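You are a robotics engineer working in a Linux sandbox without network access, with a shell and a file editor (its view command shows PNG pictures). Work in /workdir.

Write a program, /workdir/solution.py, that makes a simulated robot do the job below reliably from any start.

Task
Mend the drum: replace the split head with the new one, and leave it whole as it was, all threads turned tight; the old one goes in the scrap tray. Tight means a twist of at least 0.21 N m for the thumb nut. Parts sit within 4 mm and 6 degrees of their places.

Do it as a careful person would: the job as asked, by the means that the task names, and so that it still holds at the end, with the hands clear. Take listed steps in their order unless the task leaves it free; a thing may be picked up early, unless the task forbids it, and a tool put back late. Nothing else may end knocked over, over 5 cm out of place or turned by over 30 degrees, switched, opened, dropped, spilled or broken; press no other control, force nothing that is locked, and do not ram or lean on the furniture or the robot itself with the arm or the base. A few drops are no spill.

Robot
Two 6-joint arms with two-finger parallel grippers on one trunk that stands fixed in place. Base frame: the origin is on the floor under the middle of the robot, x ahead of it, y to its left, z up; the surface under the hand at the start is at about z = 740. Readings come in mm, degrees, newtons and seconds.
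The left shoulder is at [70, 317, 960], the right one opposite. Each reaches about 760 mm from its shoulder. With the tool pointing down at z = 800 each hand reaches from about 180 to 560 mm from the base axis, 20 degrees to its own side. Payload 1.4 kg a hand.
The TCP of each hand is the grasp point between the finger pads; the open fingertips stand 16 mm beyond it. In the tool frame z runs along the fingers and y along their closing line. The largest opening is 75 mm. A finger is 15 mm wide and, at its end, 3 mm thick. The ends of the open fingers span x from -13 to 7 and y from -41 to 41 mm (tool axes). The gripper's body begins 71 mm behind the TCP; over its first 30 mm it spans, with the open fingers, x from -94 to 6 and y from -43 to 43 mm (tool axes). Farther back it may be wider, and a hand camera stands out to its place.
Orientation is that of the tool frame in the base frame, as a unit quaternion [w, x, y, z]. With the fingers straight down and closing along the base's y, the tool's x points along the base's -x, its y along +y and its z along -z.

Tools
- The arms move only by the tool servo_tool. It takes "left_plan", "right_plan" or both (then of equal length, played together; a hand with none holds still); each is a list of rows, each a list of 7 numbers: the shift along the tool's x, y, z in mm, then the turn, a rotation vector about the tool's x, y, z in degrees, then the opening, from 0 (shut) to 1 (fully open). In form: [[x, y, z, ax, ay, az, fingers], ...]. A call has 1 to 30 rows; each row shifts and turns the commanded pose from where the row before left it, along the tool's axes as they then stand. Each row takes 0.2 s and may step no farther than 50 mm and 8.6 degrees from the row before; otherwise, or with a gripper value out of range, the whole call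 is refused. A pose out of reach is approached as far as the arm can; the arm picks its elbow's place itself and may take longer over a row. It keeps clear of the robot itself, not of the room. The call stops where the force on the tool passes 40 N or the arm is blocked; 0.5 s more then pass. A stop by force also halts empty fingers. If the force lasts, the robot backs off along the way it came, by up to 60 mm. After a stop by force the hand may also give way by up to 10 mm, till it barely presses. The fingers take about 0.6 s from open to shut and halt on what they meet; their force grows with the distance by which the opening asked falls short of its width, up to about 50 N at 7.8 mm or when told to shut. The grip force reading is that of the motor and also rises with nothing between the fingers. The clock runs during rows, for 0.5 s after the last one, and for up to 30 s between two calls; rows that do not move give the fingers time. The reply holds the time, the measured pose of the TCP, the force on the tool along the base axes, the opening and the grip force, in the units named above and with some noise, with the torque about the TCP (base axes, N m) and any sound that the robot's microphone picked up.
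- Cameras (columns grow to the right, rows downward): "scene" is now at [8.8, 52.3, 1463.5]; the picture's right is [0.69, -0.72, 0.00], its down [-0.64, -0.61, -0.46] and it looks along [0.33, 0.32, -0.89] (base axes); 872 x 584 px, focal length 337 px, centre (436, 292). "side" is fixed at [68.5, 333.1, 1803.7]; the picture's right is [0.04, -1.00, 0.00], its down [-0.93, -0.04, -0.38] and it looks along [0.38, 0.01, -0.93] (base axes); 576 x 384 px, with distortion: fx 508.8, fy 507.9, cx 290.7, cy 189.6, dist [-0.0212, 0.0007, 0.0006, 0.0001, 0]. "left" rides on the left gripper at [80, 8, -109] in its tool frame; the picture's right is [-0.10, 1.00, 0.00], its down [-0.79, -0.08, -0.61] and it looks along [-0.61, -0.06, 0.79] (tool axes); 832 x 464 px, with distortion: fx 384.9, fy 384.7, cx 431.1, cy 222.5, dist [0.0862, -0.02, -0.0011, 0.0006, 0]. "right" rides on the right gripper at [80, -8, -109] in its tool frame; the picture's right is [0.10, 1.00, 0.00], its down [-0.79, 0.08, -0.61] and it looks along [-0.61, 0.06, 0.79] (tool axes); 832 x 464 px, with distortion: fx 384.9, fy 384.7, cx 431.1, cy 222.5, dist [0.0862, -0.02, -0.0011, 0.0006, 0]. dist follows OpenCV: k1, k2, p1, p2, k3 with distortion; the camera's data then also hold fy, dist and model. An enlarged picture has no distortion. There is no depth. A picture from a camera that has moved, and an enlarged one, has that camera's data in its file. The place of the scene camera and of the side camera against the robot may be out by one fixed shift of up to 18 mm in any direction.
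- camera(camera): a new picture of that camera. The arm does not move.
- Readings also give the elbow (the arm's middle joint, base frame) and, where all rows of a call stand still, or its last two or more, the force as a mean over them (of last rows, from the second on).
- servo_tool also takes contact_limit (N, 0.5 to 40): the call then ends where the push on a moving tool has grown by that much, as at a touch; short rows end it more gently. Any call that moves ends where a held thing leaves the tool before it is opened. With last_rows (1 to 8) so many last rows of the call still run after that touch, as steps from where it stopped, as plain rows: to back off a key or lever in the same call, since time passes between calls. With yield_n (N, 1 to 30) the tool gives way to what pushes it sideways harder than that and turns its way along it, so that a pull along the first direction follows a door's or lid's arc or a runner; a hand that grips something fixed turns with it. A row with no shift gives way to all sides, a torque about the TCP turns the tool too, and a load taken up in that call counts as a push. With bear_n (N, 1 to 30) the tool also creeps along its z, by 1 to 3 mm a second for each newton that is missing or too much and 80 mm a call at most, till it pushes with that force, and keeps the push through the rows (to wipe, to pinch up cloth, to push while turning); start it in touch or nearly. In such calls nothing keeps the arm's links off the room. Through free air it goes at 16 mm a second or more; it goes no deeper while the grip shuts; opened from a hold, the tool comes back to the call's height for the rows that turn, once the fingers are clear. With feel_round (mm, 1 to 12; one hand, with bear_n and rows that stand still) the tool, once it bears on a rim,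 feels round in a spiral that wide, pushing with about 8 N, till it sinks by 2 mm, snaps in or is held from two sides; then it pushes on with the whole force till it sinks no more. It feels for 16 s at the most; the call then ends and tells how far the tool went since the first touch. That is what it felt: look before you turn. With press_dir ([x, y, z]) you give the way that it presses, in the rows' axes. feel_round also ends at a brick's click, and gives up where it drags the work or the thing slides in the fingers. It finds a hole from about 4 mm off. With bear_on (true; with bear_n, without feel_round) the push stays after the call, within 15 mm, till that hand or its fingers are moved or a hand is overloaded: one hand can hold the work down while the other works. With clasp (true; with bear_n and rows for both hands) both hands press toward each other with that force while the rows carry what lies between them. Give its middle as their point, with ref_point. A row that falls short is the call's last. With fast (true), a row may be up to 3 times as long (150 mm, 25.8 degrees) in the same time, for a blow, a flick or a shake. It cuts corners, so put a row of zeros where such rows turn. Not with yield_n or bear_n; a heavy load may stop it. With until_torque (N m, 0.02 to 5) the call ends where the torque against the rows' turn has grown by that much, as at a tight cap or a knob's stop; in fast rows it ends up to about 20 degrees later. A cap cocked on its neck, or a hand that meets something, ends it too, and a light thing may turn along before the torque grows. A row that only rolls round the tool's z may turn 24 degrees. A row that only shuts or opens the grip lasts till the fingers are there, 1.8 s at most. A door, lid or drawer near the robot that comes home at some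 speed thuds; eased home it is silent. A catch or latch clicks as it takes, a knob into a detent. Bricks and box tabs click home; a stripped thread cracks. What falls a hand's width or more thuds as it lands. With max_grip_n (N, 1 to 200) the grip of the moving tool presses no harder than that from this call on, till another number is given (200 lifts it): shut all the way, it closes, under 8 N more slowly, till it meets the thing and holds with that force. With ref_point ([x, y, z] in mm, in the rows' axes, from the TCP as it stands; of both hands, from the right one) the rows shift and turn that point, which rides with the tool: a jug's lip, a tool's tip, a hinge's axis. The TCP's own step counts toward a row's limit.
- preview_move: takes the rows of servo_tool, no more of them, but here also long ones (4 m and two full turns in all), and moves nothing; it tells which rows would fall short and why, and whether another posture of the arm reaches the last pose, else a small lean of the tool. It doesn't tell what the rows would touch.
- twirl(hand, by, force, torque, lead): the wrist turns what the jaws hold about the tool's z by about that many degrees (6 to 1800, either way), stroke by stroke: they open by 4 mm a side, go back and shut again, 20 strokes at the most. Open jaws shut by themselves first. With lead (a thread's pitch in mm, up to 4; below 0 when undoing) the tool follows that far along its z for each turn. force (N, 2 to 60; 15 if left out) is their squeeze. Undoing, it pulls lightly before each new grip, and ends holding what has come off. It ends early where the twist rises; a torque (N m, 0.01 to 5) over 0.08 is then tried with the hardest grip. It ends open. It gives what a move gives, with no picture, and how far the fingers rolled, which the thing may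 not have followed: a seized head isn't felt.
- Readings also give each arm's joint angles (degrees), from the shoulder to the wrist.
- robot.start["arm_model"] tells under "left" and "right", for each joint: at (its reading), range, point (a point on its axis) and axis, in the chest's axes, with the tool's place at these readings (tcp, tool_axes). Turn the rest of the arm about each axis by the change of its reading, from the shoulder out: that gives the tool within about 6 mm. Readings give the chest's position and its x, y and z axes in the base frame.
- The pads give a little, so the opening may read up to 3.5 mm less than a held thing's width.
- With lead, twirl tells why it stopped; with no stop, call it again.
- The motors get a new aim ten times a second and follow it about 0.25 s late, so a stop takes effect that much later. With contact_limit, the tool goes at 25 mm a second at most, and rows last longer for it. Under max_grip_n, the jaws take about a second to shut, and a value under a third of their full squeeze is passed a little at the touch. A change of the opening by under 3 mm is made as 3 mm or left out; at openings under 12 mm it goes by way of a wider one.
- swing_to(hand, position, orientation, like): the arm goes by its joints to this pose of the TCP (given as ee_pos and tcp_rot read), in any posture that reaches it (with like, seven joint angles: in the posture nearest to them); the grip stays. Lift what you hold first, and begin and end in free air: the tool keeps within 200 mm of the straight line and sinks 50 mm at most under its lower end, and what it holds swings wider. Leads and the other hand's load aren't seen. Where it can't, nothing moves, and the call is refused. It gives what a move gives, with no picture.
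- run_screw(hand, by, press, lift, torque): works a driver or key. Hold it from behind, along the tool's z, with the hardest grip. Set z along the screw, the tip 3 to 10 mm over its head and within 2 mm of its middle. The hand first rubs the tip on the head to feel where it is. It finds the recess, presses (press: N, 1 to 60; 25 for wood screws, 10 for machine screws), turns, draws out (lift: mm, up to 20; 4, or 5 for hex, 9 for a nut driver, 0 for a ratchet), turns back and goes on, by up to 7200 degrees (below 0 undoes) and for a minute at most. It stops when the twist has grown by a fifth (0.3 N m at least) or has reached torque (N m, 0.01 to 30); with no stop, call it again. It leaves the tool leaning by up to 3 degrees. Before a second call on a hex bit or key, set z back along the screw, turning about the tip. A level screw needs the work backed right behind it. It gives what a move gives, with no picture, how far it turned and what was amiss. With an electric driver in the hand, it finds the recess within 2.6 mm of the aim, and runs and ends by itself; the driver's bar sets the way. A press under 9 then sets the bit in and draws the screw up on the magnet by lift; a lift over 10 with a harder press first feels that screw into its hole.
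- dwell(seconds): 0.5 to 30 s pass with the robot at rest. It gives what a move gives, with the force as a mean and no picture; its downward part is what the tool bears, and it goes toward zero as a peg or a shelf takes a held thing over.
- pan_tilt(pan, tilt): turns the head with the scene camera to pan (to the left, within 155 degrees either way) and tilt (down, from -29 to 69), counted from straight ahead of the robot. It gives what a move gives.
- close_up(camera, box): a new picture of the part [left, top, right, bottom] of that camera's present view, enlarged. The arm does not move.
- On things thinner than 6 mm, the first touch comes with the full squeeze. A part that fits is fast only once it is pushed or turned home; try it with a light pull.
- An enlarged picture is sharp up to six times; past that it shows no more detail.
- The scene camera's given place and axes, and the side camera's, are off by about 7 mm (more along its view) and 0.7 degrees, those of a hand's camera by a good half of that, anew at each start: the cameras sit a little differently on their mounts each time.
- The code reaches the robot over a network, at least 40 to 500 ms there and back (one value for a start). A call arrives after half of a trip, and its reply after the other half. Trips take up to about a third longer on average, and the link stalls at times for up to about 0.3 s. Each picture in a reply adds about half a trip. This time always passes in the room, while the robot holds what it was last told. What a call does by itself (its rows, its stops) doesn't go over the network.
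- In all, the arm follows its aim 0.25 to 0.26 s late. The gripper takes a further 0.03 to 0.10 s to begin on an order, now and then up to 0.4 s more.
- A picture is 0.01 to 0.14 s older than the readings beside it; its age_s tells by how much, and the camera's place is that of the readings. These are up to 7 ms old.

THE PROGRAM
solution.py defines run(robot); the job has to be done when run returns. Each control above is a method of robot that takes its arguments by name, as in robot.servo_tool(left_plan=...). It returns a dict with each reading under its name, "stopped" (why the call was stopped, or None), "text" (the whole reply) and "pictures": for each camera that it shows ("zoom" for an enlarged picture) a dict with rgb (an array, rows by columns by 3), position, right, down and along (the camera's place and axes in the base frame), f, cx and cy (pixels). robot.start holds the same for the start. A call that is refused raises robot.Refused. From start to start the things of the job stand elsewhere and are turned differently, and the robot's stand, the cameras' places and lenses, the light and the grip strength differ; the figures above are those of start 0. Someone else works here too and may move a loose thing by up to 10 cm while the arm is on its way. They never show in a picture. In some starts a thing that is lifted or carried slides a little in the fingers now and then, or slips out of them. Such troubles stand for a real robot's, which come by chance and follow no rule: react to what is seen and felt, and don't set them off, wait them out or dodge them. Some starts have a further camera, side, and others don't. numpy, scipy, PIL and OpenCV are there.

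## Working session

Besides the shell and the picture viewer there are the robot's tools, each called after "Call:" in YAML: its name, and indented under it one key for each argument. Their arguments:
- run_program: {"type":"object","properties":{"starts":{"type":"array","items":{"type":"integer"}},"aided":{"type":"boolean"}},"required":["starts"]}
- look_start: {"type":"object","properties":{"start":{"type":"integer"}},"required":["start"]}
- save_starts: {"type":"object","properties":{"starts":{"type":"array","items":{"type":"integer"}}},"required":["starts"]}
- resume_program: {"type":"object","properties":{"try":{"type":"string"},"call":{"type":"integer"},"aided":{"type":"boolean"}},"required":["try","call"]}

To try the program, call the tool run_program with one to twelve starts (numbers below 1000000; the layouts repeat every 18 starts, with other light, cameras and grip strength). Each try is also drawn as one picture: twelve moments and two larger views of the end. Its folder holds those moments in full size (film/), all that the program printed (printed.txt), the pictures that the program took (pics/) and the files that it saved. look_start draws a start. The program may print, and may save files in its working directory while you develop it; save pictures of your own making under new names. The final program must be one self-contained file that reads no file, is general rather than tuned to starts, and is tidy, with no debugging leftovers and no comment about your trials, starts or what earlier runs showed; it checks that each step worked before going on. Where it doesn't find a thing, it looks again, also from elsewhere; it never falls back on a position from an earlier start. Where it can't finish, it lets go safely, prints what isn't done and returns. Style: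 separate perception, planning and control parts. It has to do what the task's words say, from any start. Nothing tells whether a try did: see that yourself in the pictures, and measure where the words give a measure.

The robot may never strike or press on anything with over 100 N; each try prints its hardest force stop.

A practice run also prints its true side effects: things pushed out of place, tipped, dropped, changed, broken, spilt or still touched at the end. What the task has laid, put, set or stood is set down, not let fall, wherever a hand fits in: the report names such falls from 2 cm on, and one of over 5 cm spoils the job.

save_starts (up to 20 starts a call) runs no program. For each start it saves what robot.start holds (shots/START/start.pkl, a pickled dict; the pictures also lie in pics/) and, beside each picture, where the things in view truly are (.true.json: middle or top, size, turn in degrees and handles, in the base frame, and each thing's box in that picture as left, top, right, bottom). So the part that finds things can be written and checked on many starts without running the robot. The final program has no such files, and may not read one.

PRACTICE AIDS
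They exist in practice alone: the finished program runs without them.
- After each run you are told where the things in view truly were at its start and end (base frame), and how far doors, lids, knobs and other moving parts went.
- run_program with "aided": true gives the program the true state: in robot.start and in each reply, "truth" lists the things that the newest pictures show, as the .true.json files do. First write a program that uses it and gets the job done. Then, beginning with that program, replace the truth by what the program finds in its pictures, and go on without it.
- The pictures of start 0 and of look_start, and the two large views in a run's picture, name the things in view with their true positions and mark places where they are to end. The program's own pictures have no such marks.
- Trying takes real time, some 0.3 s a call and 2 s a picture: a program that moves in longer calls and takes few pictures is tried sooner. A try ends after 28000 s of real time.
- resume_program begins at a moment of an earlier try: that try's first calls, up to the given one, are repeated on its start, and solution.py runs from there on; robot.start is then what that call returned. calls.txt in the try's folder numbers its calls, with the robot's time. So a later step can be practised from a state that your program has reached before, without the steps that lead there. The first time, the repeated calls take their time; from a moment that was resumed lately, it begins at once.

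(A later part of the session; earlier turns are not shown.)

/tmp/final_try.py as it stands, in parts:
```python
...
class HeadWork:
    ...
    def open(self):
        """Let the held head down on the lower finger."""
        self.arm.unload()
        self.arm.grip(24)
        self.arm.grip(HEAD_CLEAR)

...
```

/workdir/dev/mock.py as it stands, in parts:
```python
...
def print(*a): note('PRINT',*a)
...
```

```bash
cd /workdir; cat src/90_job.py; ls runs/047_start295 runs/047_start295/film; ls runs/047_start295/pics | wc -l; sed -n 1,5p runs/047_start295/calls.txt | cut -c1-200
```

```text
# ======================================================================================
# The job as a whole
# ======================================================================================

class Job:
    """The steps of the repair. Each one starts from what the world holds, so it can be repeated after a mishap."""

    TRIES = 9

    def __init__(self, robot):
        self.crew = Crew(robot)
        self.world = self.crew.world
        self.setbacks = (Mishap, robot.Refused, ValueError, cv2.error)
        self.tightened = [0] * 4                        # how often each nut has been drawn up
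        self.steps = [("find the parts", self.crew.survey),
                      ("take the thumb nuts off", self.remove_nuts),
                      ("take the hoop off", self.remove_hoop),
                      ("put the split head in the scrap tray", self.scrap_old_head),
                      ("lay the new head on the shell", self.fit_new_head),
                      ("put the hoop back", self.fit_hoop),
                      ("put the thumb nuts back", self.fit_nuts),
                      ("tighten the thumb nuts", self.tighten_nuts),
                      ("leave the drum in its place", self.bring_drum_home),
                      ("see that all is in its place", self.check)]

    def nut_order(self, rods, crosswise=False):
        crew = self.crew
        order = plan_nut_order(self.world, crew.reaches, crew.arm and crew.arm.name, rods, crosswise)
        return sorted(order, key=lambda i: NUTS[i] != crew.load)

    def remove_nuts(self):
        crew, world = self.crew, self.world
        keep_out = later_room(world, crew.reaches, crew.eye)
        for i in self.nut_order([i for i, name in enumerate(NUTS) if not world.on_table(name)]):
            if NUTS[i] in world.fitted:
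                NutWork(crew, i).take_off()
            NutCarry(crew, i, keep_out).stand()

    def remove_hoop(self):
        """A hoop that is held, or has fallen, so that it cannot be parked well goes back on the drum to be taken anew."""
        crew, world = self.crew, self.world
        if crew.load:
            side, grip = crew.arm.name, inv(crew.arm.load_pose)
            cost, spot = plan_hoop_spot(world, crew.reaches, side, grip, crew.arm.tool)
        else:
            cost, side, grip, spot = plan_hoop(world, crew.reaches, crew.eye)
        if spot is None or (cost > 200 and "hoop" not in world.fitted):
            self.fit_hoop()
            raise Mishap("there is no place for the hoop")
        if not crew.load:
            HoopWork(crew, side).take(grip)
        HoopWork(crew, side).set_down(spot)

    def pose_on_drum(self, name):
        """The pose in the drum's frame of a part that should lie on the drum."""
        T = self.crew.fitted_pose(name)
        if not near_seat(name, T):
            self.world.lose(name, self.world.pose(name))
            raise Mishap(f"the {name} is not seen on its seat")
        return T

    def seat_head(self, name):
        """See that a head lies level on the shell, pushing it over where it does not; returns whether it does."""
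        for _ in range(4):
            T = self.pose_on_drum(name)
            if on_seat(name, T):
                return True
            nudge_head(self.crew, name, T)
        return False

    def scrap_old_head(self):
        """Should the split head fall out of grasp, the drum is mended all the same, and the last check tells of it."""
        crew, world, name = self.crew, self.world, "old head"
        if name in world.fitted:
            self.seat_head(name)
        elif name in world.standing:
            if world.in_tray(name) or not plan_head_move(world, crew.reaches, name, "tray")[2]:
                return
        work = HeadWork(crew, name, "tray")
        work.take()
        work.leave_in_tray()
        if not crew.find(name):
            world.lose(name, world.pose(name))
            raise Mishap("the split head is not seen in the scrap tray")

    def fit_new_head(self):
        if "new head" not in self.world.fitted:
            work = HeadWork(self.crew, "new head", "drum")
            work.take()
            work.lay_on_shell()
        if not self.seat_head("new head"):
            raise Mishap("the new head does not lie level on the shell")

    def take_hoop(self):
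        """A hoop that lies where no arm can take it is first drawn nearer."""
        crew, world = self.crew, self.world
        if world.on_table("hoop") and not plan_hoop_take(world, crew.reaches, crew.eye):
            side, hook, pull = needed(plan_hoop_draw(world, crew.reaches, crew.eye), "the hoop is out of reach")
            HoopWork(crew, side).draw(hook, pull)
        side, grip = needed(plan_hoop_take(world, crew.reaches, crew.eye), "no arm can take the hoop")
        HoopWork(crew, side).take(grip)

    def fit_hoop(self):
        crew, world = self.crew, self.world
        for _ in range(4):
            if "hoop" in world.fitted and on_seat("hoop", self.pose_on_drum("hoop")):
                return
            if not crew.load:
                self.take_hoop()
            quarter = plan_hoop_quarter(world, crew.arm.reach, inv(crew.arm.load_pose), crew.eye)
            HoopWork(crew, crew.arm.name).put_on(quarter)
        raise Mishap("the hoop does not lie level on the head")

    def fit_nuts(self):
        world = self.world
        down = NUT_SEAT + NutWork.SLACK + 0.1
        rods = [i for i, name in enumerate(NUTS) if name not in world.fitted or world.fitted[name][2, 3] > down]
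        for i in self.nut_order(rods):
            if NUTS[i] not in world.fitted:
                NutCarry(self.crew, i).fetch()
            NutWork(self.crew, i).run_down()

    def tighten_nuts(self):
        """Three times round, crosswise, since each nut eases its neighbours as it draws the hoop down."""
        for done, turn_on in enumerate((NutWork.snug, NutWork.prove, NutWork.tighten)):
            for i in self.nut_order([i for i in range(4) if self.tightened[i] == done], crosswise=True):
                turn_on(NutWork(self.crew, i))
                self.tightened[i] += 1

    def bring_drum_home(self):
        crew, world = self.crew, self.world
        for _ in range(4):
            if not crew.find("drum"):
                raise Mishap("the drum is not seen")
            note('astray', world.astray()[:2, 3], heading(world.astray()[:, 0]))  #DBG
            if world.share_astray() < 0.6:
                return
            side, grip = needed(plan_hoop_take(world, crew.reaches, crew.eye), "no arm can take the drum by its hoop")
            HoopWork(crew, side).slide_home(grip)
        if world.share_astray() > 0.95:
            raise Unfinished("the drum has crept from its place")

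    def check(self):
        for name in ("hoop", *NUTS):
            if not any(on_seat(name, self.crew.fitted_pose(name)) for _ in range(2)):
                raise Unfinished(f"the {name} is not seen on its seat")
        if not self.world.in_tray("old head"):
            raise Unfinished("the split head does not lie in the scrap tray")

    def persist(self, step):
        """Carry a step out, looking again and repeating it after each mishap."""
        mishaps, trouble = collections.Counter(), None
        while max(mishaps.values(), default=0) < self.TRIES:
            try:
                if trouble and self.crew.arm:
                    self.crew.recover()
                return step()
            except self.setbacks as mishap:
                trouble = str(mishap)
                mishaps[len(self.world.fitted), sum(self.tightened)] += 1
                print(f"Trying again: {trouble}")
                trace()  #DBG
        raise Unfinished(trouble)

    def withdraw(self):
        """Set down what is held and take the hands clear, as far as that can be done."""
        crew = self.crew
        for _ in range(3):
            try:
                if crew.load:
                    crew.put_aside()
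                if crew.arm and not crew.load:
                    crew.arm.back_off()
                    crew.park(crew.arm)
                return
            except self.setbacks as mishap:
                print(f"While withdrawing: {mishap}")

    def do(self):
        while self.steps:
            try:
                checkpoint(self)  #DBG
                self.persist(self.steps[0][1])
            except Unfinished as reason:
                self.withdraw()
                print(f"Stopped because {reason}. Not done: {', '.join(text for text, _ in self.steps)}.")
                return
            del self.steps[0]
        self.withdraw()
        print("The drum is mended.")


def run(robot):
    Job(robot).do()
runs/047_start295:
calls.txt
film
film.png
pics
printed.txt
solution.py

runs/047_start295/film:
00_0s.png
01_53s.png
02_106s.png
03_179s.png
04_289s.png
05_447s.png
06_718s.png
07_888s.png
08_1097s.png
09_1350s.png
10_1661s.png
11_2040s.png
500
1 1.0 s swing_to
2 3.2 s servo_tool
3 4.4 s swing_to
4 8.3 s servo_tool
5 9.5 s swing_to
```

```bash
cd /workdir; awk '$2>1560' runs/047_start295/calls.txt | awk '{printf "%s:%d:%s ", $1,$2,substr($4,1,5)}' | cut -c1-3800; echo; ls runs/047_start295/pics | tail -130 | tr '\n' ' ' | sed 's/\.png//g' | cut -c1-2000; python - <<'E'
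from PIL import Image
ims=[Image.open(f'/workdir/runs/047_start295/film/{n}.png') for n in ('07_888s','08_1097s','09_1350s','10_1661s')]
print([i.size for i in ims])
W=Image.new('RGB',(1400,940))
for k,i in enumerate(ims): W.paste(i.resize((700,470)),((k%2)*700,(k//2)*470))
W.save('/workdir/view/f295.png')
E
```

```text
707:1561:servo 708:1563:servo 709:1566:servo 710:1566:camer 711:1569:servo 712:1572:servo 713:1574:servo 714:1576:servo 715:1576:camer 716:1578:swing 717:1585:servo 718:1585:camer 719:1588:servo 720:1589:servo 721:1590:servo 722:1592:servo 723:1593:servo 724:1595:servo 725:1597:servo 726:1597:close 727:1599:swing 728:1603:servo 729:1603:camer 730:1606:servo 731:1607:camer 732:1609:close 733:1612:servo 734:1614:servo 735:1614:close 736:1616:servo 737:1618:servo 738:1620:swing 739:1627:servo 740:1628:servo 741:1629:swing 742:1636:servo 743:1639:servo 744:1640:camer 745:1642:servo 746:1644:servo 747:1644:camer 748:1647:servo 749:1649:servo 750:1649:camer 751:1651:servo 752:1656:servo 753:1658:servo 754:1661:servo 755:1661:camer 756:1664:servo 757:1668:servo 758:1670:servo 759:1673:servo 760:1673:camer 761:1676:servo 762:1680:servo 763:1682:servo 764:1685:servo 765:1685:camer 766:1688:servo 767:1692:servo 768:1695:servo 769:1697:servo 770:1697:camer 771:1700:servo 772:1705:servo 773:1707:servo 774:1710:servo 775:1710:camer 776:1713:servo 777:1717:servo 778:1719:servo 779:1721:servo 780:1722:camer 781:1724:servo 782:1729:servo 783:1731:servo 784:1734:servo 785:1734:camer 786:1736:servo 787:1741:servo 788:1744:servo 789:1746:servo 790:1746:camer 791:1749:servo 792:1753:servo 793:1755:servo 794:1757:servo 795:1758:camer 796:1760:servo 797:1765:servo 798:1767:servo 799:1770:servo 800:1770:camer 801:1773:servo 802:1778:servo 803:1780:servo 804:1783:servo 805:1783:camer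 806:1786:servo 807:1791:servo 808:1793:servo 809:1796:servo 810:1796:camer 811:1799:servo 812:1804:servo 813:1806:servo 814:1808:servo 815:1809:camer 816:1811:servo 817:1816:servo 818:1819:servo 819:1821:servo 820:1821:camer 821:1824:servo 822:1830:servo 823:1832:servo 824:1834:servo 825:1835:camer 826:1837:servo 827:1842:servo 828:1845:servo 829:1847:servo 830:1847:camer 831:1850:servo 832:1855:servo 833:1858:servo 834:1860:servo 835:1861:camer 836:1863:servo 837:1868:servo 838:1870:servo 839:1872:servo 840:1873:camer 841:1875:servo 842:1880:servo 843:1883:servo 844:1885:servo 845:1885:camer 846:1888:servo 847:1892:servo 848:1895:servo 849:1897:servo 850:1897:camer 851:1900:servo 852:1906:servo 853:1908:servo 854:1910:servo 855:1910:camer 856:1913:swing 857:1918:servo 858:1918:camer 859:1921:pan_t 860:1921:close 861:1923:servo 862:1925:servo 863:1927:servo 864:1928:swing 865:1935:servo 866:1936:close 867:1938:pan_t 868:1939:close 869:1940:close 870:1942:pan_t 871:1942:close 872:1946:close 873:1950:servo 874:1952:servo 875:1952:close 876:1955:pan_t 877:1955:close 878:1956:close 879:1958:pan_t 880:1959:close 881:1962:servo 882:1963:servo 883:1964:pan_t 884:1965:close 885:1968:pan_t 886:1968:close 887:1969:close 888:1971:pan_t 889:1972:close 890:1974:servo 891:1976:servo 892:1977:pan_t 893:1978:close 894:1981:pan_t 895:1981:close 896:1982:close 897:1984:pan_t 898:1985:close 899:1987:servo 900:1989:servo 901:1990:pan_t 902:1991:close 903:1994:pan_t 904:1994:close 905:1995:close 906:1997:pan_t 907:1997:close 908:2000:servo 909:2001:servo 910:2003:pan_t 911:2003:close 912:2006:pan_t 913:2007:close 914:2008:close 915:2010:pan_t 916:2010:close 917:2013:servo 918:2014:servo 919:2016:pan_t 920:2016:close 921:2019:pan_t 922:2020:close 923:2021:close 924:2023:pan_t 925:2023:close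 926:2026:servo 927:2027:servo 928:2029:pan_t 929:2029:close 930:2032:pan_t 931:2033:close 932:2034:close 933:2036:pan_t 934:2036:close 935:2039:servo 

779_left.json 779_left 787_zoom.json 787_zoom 790_left.json 790_left 792_left.json 792_left 793_zoom.json 793_zoom 796_zoom.json 796_zoom 805_right.json 805_right 808_right.json 808_right 811_right.json 811_right 817_right.json 817_right 822_right.json 822_right 827_right.json 827_right 832_right.json 832_right 837_right.json 837_right 842_right.json 842_right 847_right.json 847_right 852_right.json 852_right 858_right.json 858_right 863_right.json 863_right 868_right.json 868_right 873_right.json 873_right 878_right.json 878_right 883_right.json 883_right 888_right.json 888_right 894_right.json 894_right 899_right.json 899_right 904_right.json 904_right 909_right.json 909_right 914_right.json 914_right 919_right.json 919_right 922_right.json 922_right 924_zoom.json 924_zoom 930_zoom.json 930_zoom 932_zoom.json 932_zoom 933_zoom.json 933_zoom 936_zoom.json 936_zoom 937_zoom.json 937_zoom 940_zoom.json 940_zoom 942_zoom.json 942_zoom 943_zoom.json 943_zoom 945_zoom.json 945_zoom 949_zoom.json 949_zoom 951_zoom.json 951_zoom 952_zoom.json 952_zoom 954_zoom.json 954_zoom 958_zoom.json 958_zoom 960_zoom.json 960_zoom 961_zoom.json 961_zoom 963_zoom.json 963_zoom 967_zoom.json 967_zoom 969_zoom.json 969_zoom 970_zoom.json 970_zoom 972_zoom.json 972_zoom 976_zoom.json 976_zoom 978_zoom.json 978_zoom 979_zoom.json 979_zoom 981_zoom.json 981_zoom 985_zoom.json 985_zoom 987_zoom.json 987_zoom 988_zoom.json 988_zoom 990_zoom.json 990_zoom 994_zoom.json 994_zoom 996_zoom.json 996_zoom 997_zoom.json 997_zoom 999_zoom.json 999_zoom 
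[(640, 400), (640, 400), (640, 400), (640, 400)]
```

View /workdir/view/f295.png

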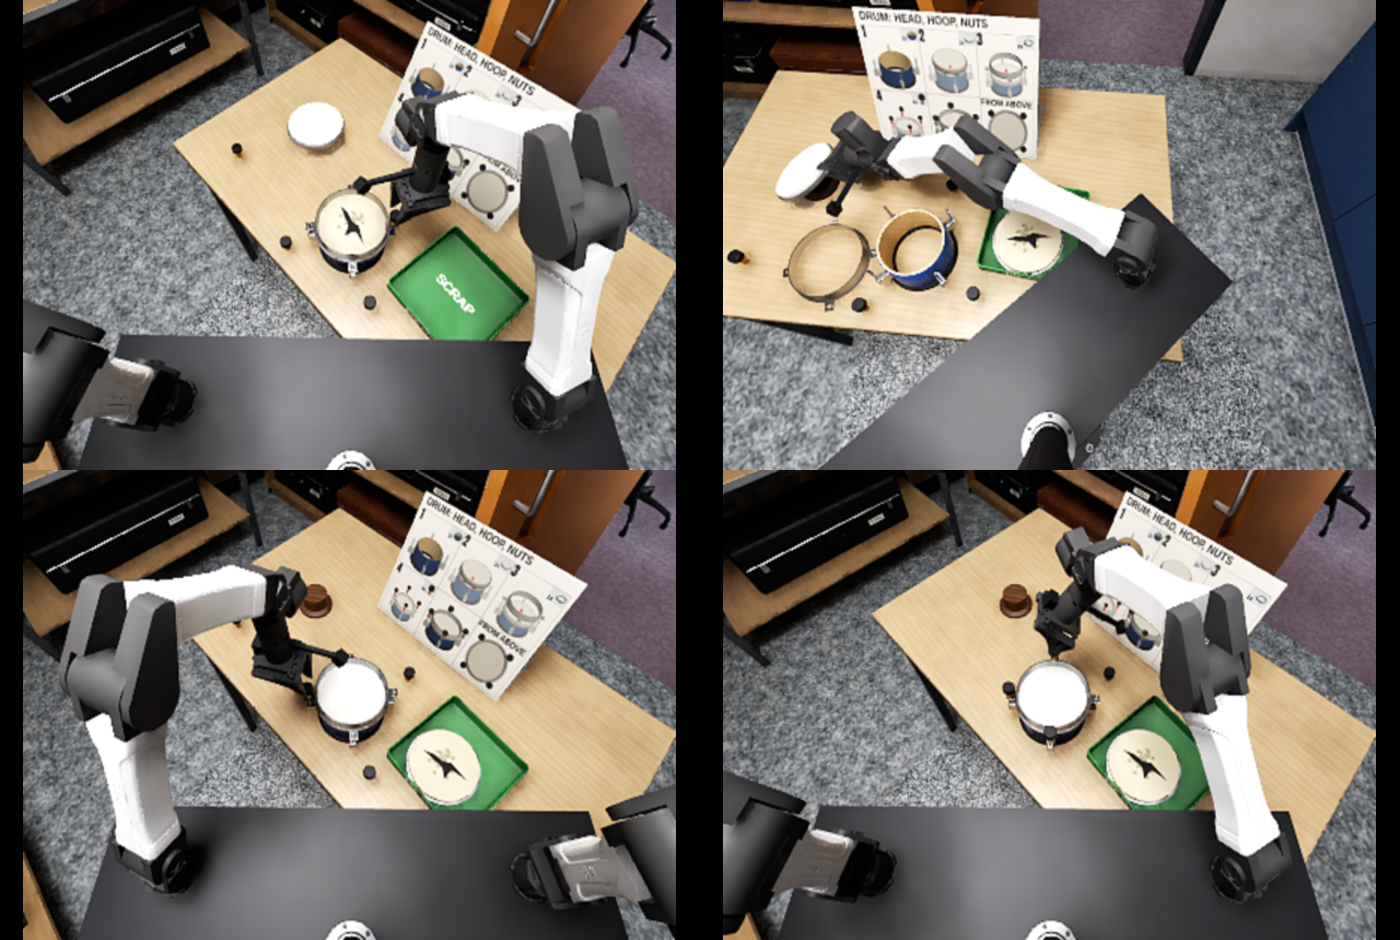

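```bash
cd /workdir; python - <<'E'
from PIL import Image, ImageDraw
names=('914_right','919_right','922_right','924_zoom','930_zoom','932_zoom','933_zoom','936_zoom','937_zoom')
W=Image.new('RGB',(1500,960))
for k,n in enumerate(names):
    i=Image.open(f'/workdir/runs/047_start295/pics/{n}.png').convert('RGB'); i.thumbnail((500,320)); ImageDraw.Draw(i).text((4,4),n,fill='red')
    W.paste(i,((k%3)*500,(k//3)*320))
W.save('/workdir/view/f295b.png')
E
cat runs/047_start295/pics/922_right.json | cut -c1-600; sed -n 1,200p src/65_crew.py
```

```text
{"position": [434.7, -224.7, 894.2], "right": [-0.7739, 0.6322, -0.0381], "down": [0.3537, 0.4813, 0.802], "along": [0.5254, 0.6072, -0.5961], "f": 384.9, "cx": 431.1, "cy": 222.5, "fy": 384.7, "dist": [0.0862, -0.02, -0.0011, 0.0006, 0], "model": "radial", "age_s": 0.054}


# ======================================================================================
# Control: both arms together
# ======================================================================================

class Crew:
    """Both arms and the cameras. One arm works at a time while the other is parked at its side."""

    def __init__(self, robot):
        self.robot, self.world = robot, World()
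        self.arms = {side: Arm(robot, side, self.world) for side in ("left", "right")}
        self.scene = SceneCamera(robot)
        self.eyes = Eyes(self.world, self.scene, list(self.arms.values()))
        self.arm, self.calibrated = None, set()

    @property
    def load(self):
        return self.arm and self.arm.load

    @property
    def reaches(self):
        """Of both arms, as they are with empty hands."""
        return [arm.reach.holding() for arm in self.arms.values()]

    @property
    def eye(self):
        """Where the scene camera is when it faces the drum."""
        return apply(turn(z=heading(self.world.place("drum")[:3, 3]) - self.scene.first[0]), self.scene.lens.pose[:3, 3])

    def park(self, arm):
        goal = PARKED * [1 if arm.name == "left" else -1, 1, 1, 1, 1, 1]
        if np.abs(arm.aim - goal).max() > 3:
            if "drum" not in self.world.estimator.slots:
                arm.travel(np.r_[arm.aim[0], goal[1:]], rest=0)
            arm.travel(goal, rest=0)
        points = np.array([arm.kin.base, *arm.kin.frames(arm.q)[0], arm.tool[:3, 3]])
        balls = np.vstack([np.linspace(a, b, 4) for a, b in zip(points[1:3], points[2:4])] + [points[[0, 4, 5]]])
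        for other in self.arms.values():
            if other is not arm:
                other.reach.other_arm = np.column_stack([balls, np.full(len(balls), 65)])

    def take_arm(self, side):
        """Make one arm the working one."""
        self.park(self.arms["right" if side == "left" else "left"])
        self.arm = self.arms[side]
        if side not in self.calibrated:
            self.calibrate(self.arm)
        return self.arm

    def overview(self, pan, tilt):
        """A picture of the table from above; pan counts from the way in which the head first looked."""
        self.scene.turn_to(self.scene.first[0] + pan, tilt)
        pic = self.scene.picture()
        box = glare_box(pic)
        return self.scene.picture(box) if box else pic

    def overviews(self):
        """Pictures of the table from one place after another, with the arms out of the way."""
        for arm in self.arms.values():
            self.park(arm)
        yield self.overview(0, 60)
        if "side" in self.robot.start["pictures"]:
            yield head_picture(self.robot.camera(camera="side")["pictures"]["side"])
        for pan, tilt in ((25, 52), (-25, 52), (55, 45), (-55, 45)):
            yield self.overview(pan, tilt)

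    def survey(self):
        """Find the drum, the new head, the tray, the leaflet and the table's top."""
        world = self.world
        for pic in self.overviews():
            drum = find_drum(pic, pic.pose)
            if drum is None:
                continue
            colours = Colours(pic, pic.pose, drum)
            head, tray = find_new_head(pic, pic.pose, colours, drum), find_tray(pic, pic.pose, colours)
            if head is not None and tray is not None:
                break
        else:
            raise Mishap("the drum, the new head and the tray are not all seen")
        round_things = [(drum, 118, 105), (head, 100, 47)]
        table, leaflet = map_table(pic, pic.pose, colours, round_things)
        bounds = TopView.within(table_corners(table))
        for pan in (35, -35):
            pic = self.overview(pan, 58)
            table |= bounds & map_table(pic, pic.pose, Colours(pic, pic.pose, drum), round_things)[0]
        world.table, world.leaflet = distance_from(~table), distance_from(leaflet)
        world.corners, world.surveyed = table_corners(table), drum[:3, 3]
        world.estimator.put("drum", drum, (20, 20, 2))
        world.estimator.put("tray", tray, (20, 20, 2))
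        world.stand("new head", levelled(head, TABLE + NEW_HEAD_LEVEL), (20, 20, 2))
        for mark in ("survey", "home"):
            world.estimator.mark(mark, "drum")
        for name in ("drum", "new head", "tray"):
            self.eyes.look(self.scene, name)

    def calibrate(self, arm):
        """Learn where the camera sits against the fingers, and the arm's errors from views round the drum."""
        views, fingers_seen = 0, False
        for turned, lean, distance in ((0, 10, 320), (50, 20, 260), (90, 0, 260), (0, 40, 250), (-50, 20, 260), (-90, 0, 260)):
            q = plan_view(arm.reach, arm.mount, self.world.place("drum", 80)[:3, 3], turned, distance, lean)
            if q is None:
                continue
            arm.travel(q, Arm.FULL_WIDTH)
            if not fingers_seen:
                fit = locate(arm.picture(masked=False), Fingers(arm.width), inv(arm.given_mounts[0]),
                             np.diag(np.square([4, 4, 4, 0.3, 0.3, 0.3])))
                note('fingers', fit.support, untwist(inv(arm.given_mounts[0]) @ inv(fit.T)))  #DBG
                fingers_seen = fit.holds(0.5)
                arm.mount = inv(fit.T) if fingers_seen else arm.mount
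            views += fingers_seen and self.eyes.look(arm, "drum")
        if views < 3:
            raise Mishap(f"the {arm.name} hand's camera does not find the drum")
        self.calibrated.add(arm.name)
        note('errors', self.world.estimator.x[self.world.estimator.slots[arm.name]][:18], 'drum', self.world.place("drum")[:2, 3])  #DBG

    def viewers(self, point, distance=320.0, lean=10.0):
        """Yields the scene camera and then, if the hands are empty, their cameras looking at a point from several sides."""
        if not self.load:
            self.park(self.arm)
        yield self.scene
        for side in sorted(self.calibrated, key=lambda side: side != self.arm.name) if not self.load else ():
            for turned in (0, 60, -60):
                q = plan_view(self.arms[side].reach, self.arms[side].mount, point, turned, distance, lean)
                if q is not None:
                    self.take_arm(side).travel(q, Arm.FULL_WIDTH)
                    yield self.arm

    def find(self, name):
        """Look for a level thing near its last place and then widely, from one place after another."""
        return any(self.eyes.look(viewer, name, self.eyes.view_of(viewer, name, margin))
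                   for viewer in self.viewers(self.world.place(name, 40)[:3, 3])
                   for margin in ((25, 130) if viewer is self.scene else (25,)))

    def fitted_pose(self, name):
        """The pose in the drum's frame of a part on the drum, seen with the hands clear; None if it is not there."""
        for viewer in itertools.islice(self.viewers(self.world.place("drum", 80)[:3, 3], 300, 30), 2):
            T = self.eyes.fitted_pose(viewer, name)
            if T is not None:
                return T
        return None

    def find_lost(self, name):
        """Find a part that is not where it was: back on the drum, or lying somewhere round its last place."""
        world, last = self.world, middle_of(SHAPES[name], self.world.lost[name])
        if flat_distance(last, (world.place("drum") @ SEATS[name])[:3, 3]) < 45 and near_seat(name, self.fitted_pose(name)):
            world.fitted[name] = shift(z=THREAD * (name in NUTS)) @ SEATS[name]
        else:
            near = np.r_[last[:2], TABLE + world.ground(last) + 15]
            if not any(self.eyes.search(viewer, name, near, radius) for viewer in self.viewers(near)
                       for radius in ((130, 400) if viewer is self.scene else (160,))):
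                raise Unfinished(f"the {name} is not found any more")
            world.just_found.add(name)
        del world.lost[name]

    def recover(self):
        """Back away from whatever went wrong and look at everything again."""
        arm, world = self.arm, self.world
        world.touch()
        with contextlib.suppress(Mishap):
            arm.relax()
        if arm.load and not arm.gripping:
            world.lose(arm.load, arm.tool @ arm.load_pose)
            arm.unload()
        with contextlib.suppress(Mishap):
            arm.back_off()
        self.find("drum")
        if self.load:
            return
        for name in ("tray", *world.standing):
            if name in AS_FOUND:
                self.eyes.look(self.scene, name)
            elif not isinstance(SHAPES[name], Block) and not world.toppled(name):
                self.find(name)
        for name in set(NUTS) & set(world.fitted):
            if world.fitted[name][2, 3] > NUT_SEAT + THREAD - 1 and not near_seat(name, self.fitted_pose(name)):
                world.lose(name, world.pose(name))
        for name in list(world.lost):
            self.find_lost(name)

    def put_aside(self):
        """Set whatever the working hand holds down, tilted as it is: on a free part of the table, or else right below."""
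        arm, world, shape = self.arm, self.world, SHAPES[self.load]
        held = arm.tool @ arm.load_pose
        below = rested(shape, held, TABLE + world.ground(held[:3, 3])) @ inv(arm.load_pose)
        T = next(roomy_spots(world, arm.reach, shape, arm.load_pose, arm.tool), [below])[0]
        arm.travel(arm.joints(shift(z=25) @ T))
        with contextlib.suppress(Mishap):
            arm.lower(T)
        arm.relax()
        world.lay(arm.load, arm.tool @ arm.load_pose)
        arm.unload()
```

View /workdir/view/f295b.png

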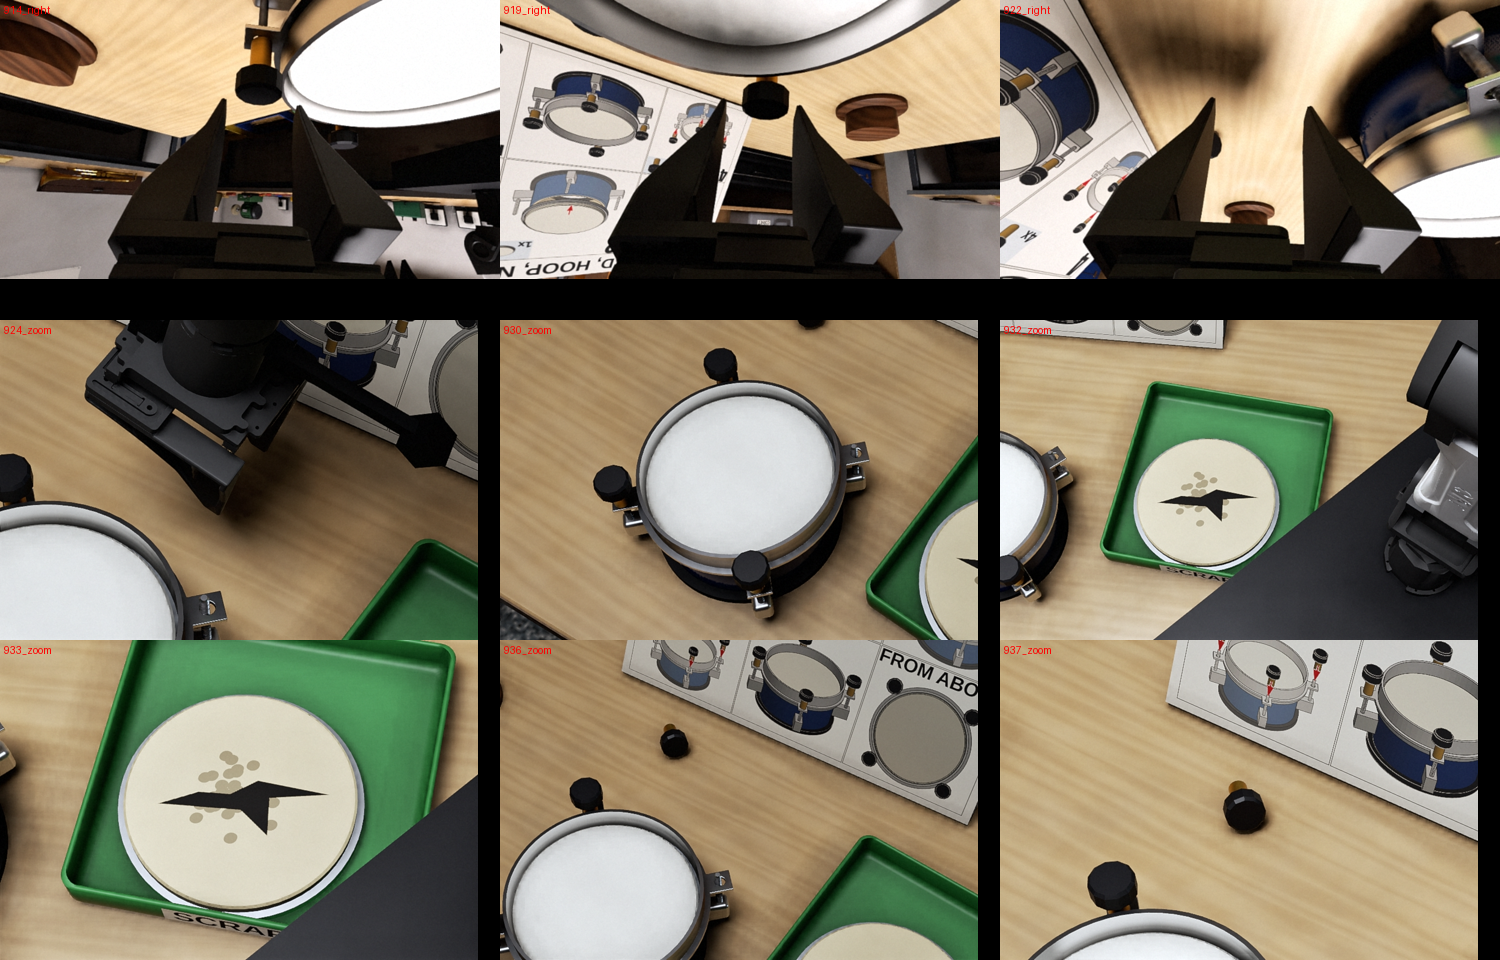

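```bash
cd /workdir; cat dev/ck.py; ls runs/039_start259; cat src/40_world.py
```

```text
# offline access to a checkpoint: crew=load(path)
exec(open('/workdir/dev/off.py').read())
import pickle as _pickle
def load(path):
    class U(_pickle.Unpickler):
        def persistent_load(self,i): return None if i=='robot' else globals()[i[2:]]
    c=U(open(path,'rb')).load()[1]; c.world.corners=table_corners(c.world.table>0); return c
calls.txt
ck_0.pkl
ck_1.pkl
ck_2.pkl
ck_3.pkl
ck_4.pkl
ck_5.pkl
ck_6.pkl
ck_7.pkl
ck_8.pkl
ck_9.pkl
film
film.png
log.pkl
notes.txt
o0016.jpg
o0018.jpg
o0020.jpg
o0024.jpg
o0036.jpg
o0048.jpg
o0052.jpg
o0056.jpg
o0076.jpg
o0096.jpg
o0116.jpg
o0136.jpg
o0156.jpg
o0167h.jpg
o0168.jpg
o0171h.jpg
o0176.jpg
o0188.jpg
o0192.jpg
o0212.jpg
o0232.jpg
o0248h.jpg
o0252h.jpg
o0258.jpg
o0264.jpg
o0270.jpg
o0270_40.jpg
o0270_6.jpg
o0280.jpg
o0300.jpg
o0320.jpg
o0326h.jpg
o0330h.jpg
o0335.jpg
o0344.jpg
o0356.jpg
o0360.jpg
o0369.jpg
o0388.jpg
o0408.jpg
o0424h.jpg
o0428h.jpg
o0433.jpg
o0442h.jpg
o0445h.jpg
o0449.jpg
o0452.jpg
o0452f.jpg
o0463h.jpg
o0465.jpg
o0468h.jpg
o0469.jpg
o0478.jpg
o0482.jpg
o0482_40.jpg
o0482_6.jpg
o0485.jpg
o0485_40.jpg
o0485_6.jpg
o0487.jpg
o0487_6.jpg
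o0492h.jpg
o0494.jpg
o0497h.jpg
o0499.jpg
o0499s.jpg
o0501h.jpg
o0503.jpg
o0503s.jpg
o0514.jpg
o0514f.jpg
o0517.jpg
o0521h.jpg
o0522.jpg
o0525h.jpg
o0526.jpg
o0526s.jpg
o0528.jpg
o0528s.jpg
o0531.jpg
o0531s.jpg
o0534.jpg
o0534s.jpg
o0539.jpg
o0539f.jpg
o0543.jpg
o0549h.jpg
o0552.jpg
o0555h.jpg
o0555t.jpg
o0558h.jpg
o0584.jpg
o0604.jpg
o0624.jpg
o0644.jpg
o0664.jpg
o0682.jpg
o0682_6.jpg
o0684.jpg
o0684_6.jpg
o0691.jpg
o0693.jpg
o0695.jpg
o0697.jpg
o0699.jpg
o0701x.jpg
o0702x.jpg
o0706x.jpg
o0712h.jpg
o0716h.jpg
o0721.jpg
o0724.jpg
o0730h.jpg
o0736h.jpg
o0736t.jpg
o0739h.jpg
o0744.jpg
o0760.jpg
o0780.jpg
o0800.jpg
o0805.jpg
o0805_40.jpg
o0805_6.jpg
o0808.jpg
o0814h.jpg
o0820h.jpg
o0820t.jpg
o0823h.jpg
o0828.jpg
o0844.jpg
o0864.jpg
o0890.jpg
o0890_40.jpg
o0890_6.jpg
o0896.jpg
o0902h.jpg
o0908h.jpg
o0908t.jpg
o0911h.jpg
o0916.jpg
o0932.jpg
o0952.jpg
o0972.jpg
o0980.jpg
o0994.jpg
o0996.jpg
o0998.jpg
o1012.jpg
o1022.jpg
o1025.jpg
o1027.jpg
o1029.jpg
o1031.jpg
o1036.jpg
o1051.jpg
o1056.jpg
o1072.jpg
o1074.jpg
o1076.jpg
o1084.jpg
o1095.jpg
o1097.jpg
o1099.jpg
o1104.jpg
o1116.jpg
o1120.jpg
o1120_6.jpg
o1122.jpg
o1124.jpg
o1124_6.jpg
o1128.jpg
o1132.jpg
o1141.jpg
o1145.jpg
o1147.jpg
o1149.jpg
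o1170.jpg
o1172.jpg
o1174.jpg
o1192.jpg
o1196.jpg
o1212.jpg
o1214.jpg
o1228.jpg
o1231.jpg
o1233.jpg
o1233_6.jpg
o1240.jpg
o1249.jpg
o1251.jpg
o1253.jpg
o1255.jpg
o1257.jpg
o1265.jpg
o1268.jpg
o1276.jpg
o1277.jpg
o1277f.jpg
o1278.jpg
o1278f.jpg
o1279.jpg
o1279f.jpg
o1280.jpg
o1280f.jpg
o1281.jpg
o1281f.jpg
pics
printed.txt
solution.py


# ======================================================================================
# Planning: what stands where, and how far an arm keeps from it
# ======================================================================================

PARKED = np.array([75.0, -17, 15, 72, 0, 0])            # of the left arm; the right one is its mirror image
HAND_CAMERA = (80, 0, -112)                             # in the tool's frame


def corner_distance(beside, above):
    """Signed distance from a prism, given the distances from its side and from its end."""
    return np.hypot(np.maximum(beside, 0), np.maximum(above, 0)) + np.minimum(np.maximum(beside, above), 0)


def body_clearance(balls):
    """The gap between each ball (x, y, z, radius) and the room that the robot keeps free round its plate and trunk."""
    x, y, z, radius = np.moveaxis(balls, -1, 0)
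    plate = corner_distance(np.maximum(x - PLATE[1, 0], np.abs(y) - PLATE[1, 1]), np.maximum(z - PLATE[1, 2], PLATE[0, 2] - z))
    return np.minimum(plate - 14, np.hypot(x, y) - 90) - radius


class World:
    """All that is known of the table and the parts. A part is fitted to the drum, stands somewhere, is held or is lost."""

    def __init__(self):
        self.estimator = Estimator()
        self.table = self.leaflet = None                    # top views of the distance to the edge of each
        self.corners = self.surveyed = None                 # where the table's corners and the drum are in those views
        self.fitted = dict(AS_FOUND)                        # name: pose in the drum's frame
        self.standing = {}                                  # name: pose in the frame of its place on the table
        self.lost = {}                                      # name: pose at which it was last known
        self.just_found = set()                             # parts that were lost, and that no hand has come to since
        self.missed = []                                    # tool poses of the pinches tried since a part was last lifted
        self.touched = False                                # whether a hand was at the drum since it was last seen

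    def place(self, name, height=0.0):
        return self.estimator.place(name, height)

    def pose(self, name):
        if name in self.fitted:
            return self.place("drum") @ self.fitted[name]
        return self.place(name) @ self.standing.get(name, np.eye(4))

    def stand(self, name, T, sigma=(3, 3, 2)):
        self.estimator.put(name, T, sigma)
        self.standing[name] = inv(self.place(name)) @ T

    def toppled(self, name):
        return name in self.standing and bool(tilt_of(self.standing[name]) > 0.1)

    def on_table(self, name):
        return name in self.standing and not self.toppled(name) and abs(self.standing[name][2, 3]) < 1

    def in_tray(self, name):
        rim = apply(self.pose(name), SHAPES[name].rim)
        return self.ground(rim.mean(0)) == TRAY_FLOOR and rim[:, 2].max() < TABLE + TRAY_HEIGHT - 4

    def remove(self, name):
        self.fitted.pop(name, None)
        self.standing.pop(name, None)

    @contextlib.contextmanager
    def without(self, name):
        """For planning what comes after a part has been taken up from where it stands."""
        standing = dict(self.standing)
        self.standing.pop(name, None)
        try:
            yield
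        finally:
            self.standing = standing

    def lose(self, name, T):
        self.remove(name)
        self.lost[name] = T

    def touch(self):
        self.estimator.doubt("drum", 2, 1)
        self.touched = True

    def misses(self, poses):
        """For each tool pose, how often a pinch like it has failed."""
        return sum(np.abs((poses - T) * [1, 1, 1, 0.02]).max((1, 2)) < 0.2 for T in self.missed)

    def rod(self, i, height=0.0, drum="drum"):
        return (self.place(drum) @ rod_pose(i, height))[:3, 3]

    def astray(self):
        """The drum's pose against the place where it belongs."""
        return inv(self.place("home")) @ self.place("drum")

    def share_astray(self):
        """How much of its leeway the drum has used up."""
        T = self.astray()
        return np.hypot(np.hypot(*T[:2, 3]) / 50, heading(T[:, 0]) / 30)

    def on_map(self, P):
        return P - self.place("survey")[:3, 3] + self.surveyed

    def inside_table(self, P):
        """How far points lie within the table's rectangle."""
        sides = self.corners[1:3] - self.corners[:2]
        lengths = np.linalg.norm(sides, axis=1)
        return (lengths / 2 - np.abs((self.on_map(P)[..., :2] - self.corners.mean(0)) @ sides.T / lengths)).min(-1)

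    def ground(self, point):
        """The height at which a part that is let go over a point comes to lie."""
        if flat_distance(point, self.place("drum")[:3, 3]) < HEAD_RADIUS:
            return HEAD_SEAT + HEAD_HEIGHT
        if "rest" in self.standing and flat_distance(point, self.place("rest")[:3, 3]) < 35:
            return NEW_HEAD_LEVEL
        return TRAY_FLOOR if np.abs(apply(inv(self.place("tray")), point)[:2]).max() < TRAY_HALF else 0.0

    def lay(self, name, T):
        """Note a part that was found at a pose; one that lies about level on the ground is taken to do so exactly."""
        level = self.ground(T[:3, 3])
        flat = tilt_of(T) < (25 if name in NUTS else 3.5) and abs(T[2, 3] - TABLE - level) < 9 and level < HEAD_SEAT
        self.stand(name, levelled(T, TABLE + level) if flat else T)

    def vacant(self, name, middle):
        """Whether a lost part can have its middle at a point: over the table, off the leaflet, and apart from like parts."""
        like = [other for other in (*self.standing, *(set(self.fitted) & set(NUTS)))
                if other != name and not isinstance(SHAPES[other], Block) and (other in NUTS) == (name in NUTS)]
        return (self.inside_table(middle) > -25 and TopView.lookup(self.leaflet, self.on_map(middle)) > 0
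                and all(np.linalg.norm(middle_of(SHAPES[other], self.pose(other)) - middle) > 24 for other in like))

    def possible(self, name, T, slack=12.0):
        """Whether a lost part can lie within some mm of a pose: in a vacant place, neither in the table nor in the shell,
        and not in the air. What is aslant leans on something, and a ring may also lie level across it."""
        middle = middle_of(SHAPES[name], T)
        balls = np.vstack([rim_balls(SHAPES[name], T), [*middle, 0]])
        x, y, z = apply(inv(self.place("drum")), balls[:, :3]).T
        sunk = -np.minimum(z, corner_distance(np.hypot(x, y) - SHELL_RADIUS, z - SHELL_TOP)).min()
        if name in NUTS:
            aslant = 25 < tilt_of(T) < 55 or 103 < tilt_of(T) < 160
            afloat = max(z.min() - self.ground(middle), aslant * self.clearance(balls, ["table"]).min())
        else:
            props = balls[z > z.max() / 3] if tilt_of(T) > 6 else np.array([[*middle, 45]])
            afloat = self.clearance(props, ["table"]).min(initial=z.max()) - 8
        return max(sunk, afloat) < slack and self.vacant(name, middle)

    def cylinders(self):
        """(name, foot, radius, height) of cylinders that hold the round things which are upright."""
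        middle, hoop_on = self.place("drum")[:3, 3], "hoop" in self.fitted
        out = [("drum", middle, HEAD_RADIUS, HEAD_SEAT + HEAD_HEIGHT)]
        out += [("hoop's wall", middle, HEAD_RADIUS, HOOP_SEAT + HOOP_HEIGHT)] * hoop_on
        for i, nut in enumerate(NUTS):
            foot = self.rod(i)
            out += [("lug", foot, 10, 46), (f"rod {i}", foot, 4, ROD_TOP)] + [("ear", foot, 13, NUT_SEAT)] * hoop_on
            if nut in self.fitted:
                out.append((f"knob {i}", foot, KNOB_RADIUS, self.fitted[nut][2, 3] + NUT_HEIGHT))
        return out + [(name, self.place(name)[:3, 3], SHAPES[name].radius, T[2, 3] + SHAPES[name].height)
                      for name, T in self.standing.items() if not self.toppled(name)]

    def clearance(self, balls, ignore=()):
        """The gap between each ball (x, y, z, radius) and the nearest obstacle."""
        def prism(side, top):
            return corner_distance(side, P[..., 2] - top)

        P = balls[..., :3]
        gap = P[..., 2] - (-np.inf if "table" in ignore else TABLE)
        if self.leaflet is not None:
            gap = np.minimum(gap, prism(TopView.lookup(self.leaflet, self.on_map(P)), TABLE + LEAFLET_HEIGHT) - 15)
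        if "tray" in self.estimator.slots and "tray" not in ignore:
            wall = np.abs(np.abs(apply(inv(self.place("tray")), P)[..., :2]).max(-1) - TRAY_HALF + 2.5) - 2.5
            gap = np.minimum(gap, prism(wall, TABLE + TRAY_HEIGHT))
        for name, foot, radius, height in self.cylinders() if "drum" in self.estimator.slots else []:
            if name not in ignore:
                side = np.hypot(P[..., 0] - foot[0], P[..., 1] - foot[1]) - radius
                gap = np.minimum(gap, prism(np.abs(side + 2) - 2 if name == "hoop's wall" else side, TABLE + height))
        for name in filter(self.toppled, self.standing):
            if name not in ignore:
                shape, (x, y, z) = SHAPES[name], np.moveaxis(apply(inv(self.pose(name)), P), -1, 0)
                gap = np.minimum(gap, corner_distance(np.hypot(x, y) - shape.radius, np.maximum(z - shape.height, -z)))
        return gap - balls[..., 3]


def hand_balls(width):
    """Balls (x, y, z, radius) in the tool's frame that stand for the fingers, the gripper and its camera."""
    levels, backs, thick = np.array(Fingers.SECTIONS)[::-1].T
    balls = []
    for z in (16, 9, 2, -5, -11, -18, -26, -36, -48, -62):
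        back, side = np.interp(z, levels, backs), width / 2 + np.interp(z, levels, thick)
        balls += [(x, y, z, 0) for x in np.linspace(back, 6, int((6 - back) / 16) + 2) for y in (-side, side)]
        balls += [(back, y, z, 0) for y in (-side / 3, side / 3) if z < -15]
    balls += [(x, y, z, 0) for x in (-94, -44, 6) for y in (-44, 0, 44) for z in (-71, -101)]
    return np.array(balls + [(-44, 0, -125, 38), (-44, 0, -160, 38), (30, 0, -135, 18), (*HAND_CAMERA, 31)], float)


def rim_balls(shape, T):
    return np.column_stack([apply(T, shape.rim), np.zeros(len(shape.rim))])


class Reach:
    """Which poses one arm can take and how clear of everything it then is."""

    HAND = np.array([(-4, 0, 2, 16), (-12, 0, -20, 26), (-28, 0, -46, 40), (-44, 0, -88, 62), (-44, 0, -135, 48),
                     (30, 0, -130, 28), (*HAND_CAMERA, 35)], float)

    def __init__(self, world, side, kin):
        self.world, self.side, self.kin = world, side, kin
        self.load = np.zeros((0, 4))                        # balls of a held thing in the tool's frame
        self.other_arm = np.zeros((0, 4))

    def holding(self, balls=()):
        """This arm as it would be with another load, or with none."""
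        other = copy.copy(self)
        other.load = np.reshape(balls, (-1, 4))
        return other

    def joints(self, T):
        return self.world.estimator.joints(self.side, T)

    def tool(self, q):
        return self.world.estimator.tool(self.side, q)

    def balls(self, q, width, as_read=False):
        """Balls in the base frame for the hand, its load and the forearm, at rows of joint values."""
        T = self.kin.forward(q) if as_read else self.tool(q)
        hand = np.vstack([hand_balls(width), self.load])
        _, elbow, first, wrist = self.kin.frames(q)[0]
        links = np.stack([wrist, first, (2 * first + elbow) / 3, (first + 2 * elbow) / 3, elbow], -2)
        P = np.concatenate([hand[:, :3] @ np.swapaxes(T[..., :3, :3], -1, -2) + T[..., None, :3, 3], links], -2)
        radii = np.broadcast_to(np.r_[hand[:, 3], 44, 44, 40, 40, 45], P.shape[:-1])
        return np.concatenate([P, radii[..., None]], -1)

    def bulk(self, q):
        """(centres, radii) of balls that fill the whole arm, for what it hides from the scene camera."""
        T, points = self.tool(q), self.kin.frames(q)[0]
        hand = self.HAND[:, :3] @ np.swapaxes(T[..., :3, :3], -1, -2) + T[..., None, :3, 3]
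        links = [np.linspace(a, b, n, axis=-2) for a, b, n in zip(points[:-1], points[1:], (6, 7, 3))]
        return np.concatenate([hand, *links], -2), np.r_[self.HAND[:, 3], np.full(16, 44)]

    def hidden_share(self, poses, points, eye):
        """For each tool pose, the share of some points that the arm hides from an eye."""
        centres, radii = self.bulk(self.joints(np.asarray(poses)))
        rays = (eye - points) / np.linalg.norm(eye - points, axis=-1, keepdims=True)
        beside = np.linalg.norm(np.cross(centres[..., None, :] - points, rays), axis=-1)
        return (beside < radii[:, None]).any(-2).mean(-1)

    def room(self, q, width, ignore=(), margin=3.0):
        """Least gap for each row of joint values; far below zero where they are out of reach."""
        q = np.asarray(q)
        gaps = np.full(q.shape[:-1], -999.0)
        ok = self.kin.margin(q) > margin
        if ok.any():
            balls = self.balls(q[ok], width)
            gap = np.minimum(self.world.clearance(balls, ignore), body_clearance(self.balls(q[ok], width, as_read=True)))
            for x in self.other_arm:
                gap = np.minimum(gap, np.linalg.norm(balls[..., :3] - x[:3], axis=-1) - balls[..., 3] - x[3])
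            hand, upper_arm = balls[:, :-5], np.linspace(self.kin.base, balls[:, -1, :3], 4)[:3, :, None]
            own = np.linalg.norm(hand[..., :3] - upper_arm, axis=-1).min(0) - hand[..., 3] - 50
            gaps[ok] = np.minimum(gap.min(-1), own.min(-1))
        return gaps

    def ease(self, poses, width, ignore=()):
        """How freely the arm takes each tool pose: its gap to things and to its joints' limits, 15 at the most."""
        q = self.joints(np.asarray(poses))
        return np.minimum(np.minimum(self.room(q, width, ignore), self.kin.margin(q) - 2), 15)

    def goes_plainly(self, start, goal):
        """Whether the shut hand gets from one pose to another without a detour."""
        return Router(self, *self.joints(np.array([start, goal])), 0, 10).plain() is not None

    def route(self, start, goal, width):
        """Joint values to pass through on a clear way from start to goal; None if no way is found."""
        for gap in (32.0, 20.0, 10.0, 3.0):
            router = Router(self, start, goal, width, gap)
            stops = router.plain() if gap > 20 else router.find()
            note('   route', stops and len(stops) - 2, gap)  #DBG
            if stops:
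                return stops[1:]
        return None


class Router:
    """Finds a way in joint space that keeps a gap to everything; near its ends it may be as close as they are."""

    WEIGHTS = np.array([1, 1, 1, 0.5, 0.5, 0.35])

    def __init__(self, reach, start, goal, width, gap):
        self.reach, self.kin, self.width, self.gap = reach, reach.kin, width, gap
        self.ends = np.array([start, goal])
        self.end_rooms = reach.room(self.ends, width, margin=-20)
        self.end_places = self.kin.forward(self.ends)[:, :3, 3]
        self.margin = min(self.kin.margin(self.ends).min() - 1, 2)

    def clear(self, q):
        away = np.linalg.norm(self.kin.forward(q)[..., None, :3, 3] - self.end_places, axis=-1)
        need = np.minimum((self.end_rooms - 3 + 0.2 * away).min(-1), self.gap)
        return self.reach.room(q, self.width, margin=self.margin) >= need

    def passable(self, *stops):
        return all(self.clear(np.linspace(a, b, int(np.abs(b - a).max() / 2.5) + 6)).all() for a, b in zip(stops[:-1], stops[1:]))

    def lifted(self, q, rise):
        T = self.kin.forward(q)
        inward = -direction(heading(T[:3, 3] - self.kin.base))
        for pull in (0, 40, 80, 140, -40, -80) if rise else ():
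            high = self.kin.inverse(shift(*(rise * UP + pull * inward)) @ T)
            if self.kin.margin(high) > 2:
                return [high]
        return []

    def plain(self):
        """A way up, across and down; None if none of these is clear."""
        start, goal = self.ends
        for a, b in sorted(itertools.product((0, 40, 90, 160), repeat=2), key=sum):
            stops = [start, *self.lifted(start, a), *self.lifted(goal, b), goal]
            if self.passable(*stops):
                return stops
        return None

    def find(self):
        return self.plain() or self.shortened(self.search())

    def search(self):
        """Grow a random tree of ways from each end until the two meet."""
        rng = np.random.default_rng(0)
        trees = [[[end]] + [[end, q] for q in self.lifted(end, 40) if self.passable(end, q)] for end in self.ends]

        def nearest(tree, targets):
            gaps = np.linalg.norm((targets[:, None] - [way[-1] for way in tree]) * self.WEIGHTS, axis=-1)
            return [tree[k] for k in gaps.argmin(1)], gaps.min(1)

        for _ in range(60):
            noise = rng.normal(0, (25, 35, 35, 12, 15, 60), (40, 6)) * rng.random((40, 1))
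            noise[:, 3] -= noise[:, 1] + noise[:, 2]
            targets = self.ends[0] + rng.random((40, 1)) * (self.ends[1] - self.ends[0]) + noise
            for tree in trees:
                ways, gaps = nearest(tree, targets)
                tips = np.array([way[-1] for way in ways])
                steps = np.linspace(tips, tips + (targets - tips) * np.minimum(12 / gaps, 1)[:, None], 7)[1:]
                tree += [way + [q] for way, q, ok in zip(ways, steps[-1], self.clear(steps).all(0)) if ok]
            ways, gaps = nearest(trees[1], np.array([way[-1] for way in trees[0][-60:]]))
            for k in np.argsort(gaps)[:3]:
                first, second = trees[0][-60:][k], ways[k]
                if self.passable(first[-1], second[-1]):
                    return first + second[::-1]
        return None

    def shortened(self, stops):
        if stops is None:
            return None
        out, k = [stops[0]], 0
        while k < len(stops) - 1:
            k = next((j for j in range(len(stops) - 1, k + 1, -1) if self.passable(stops[k], stops[j])), k + 1)
            out.append(stops[k])
        return out
```

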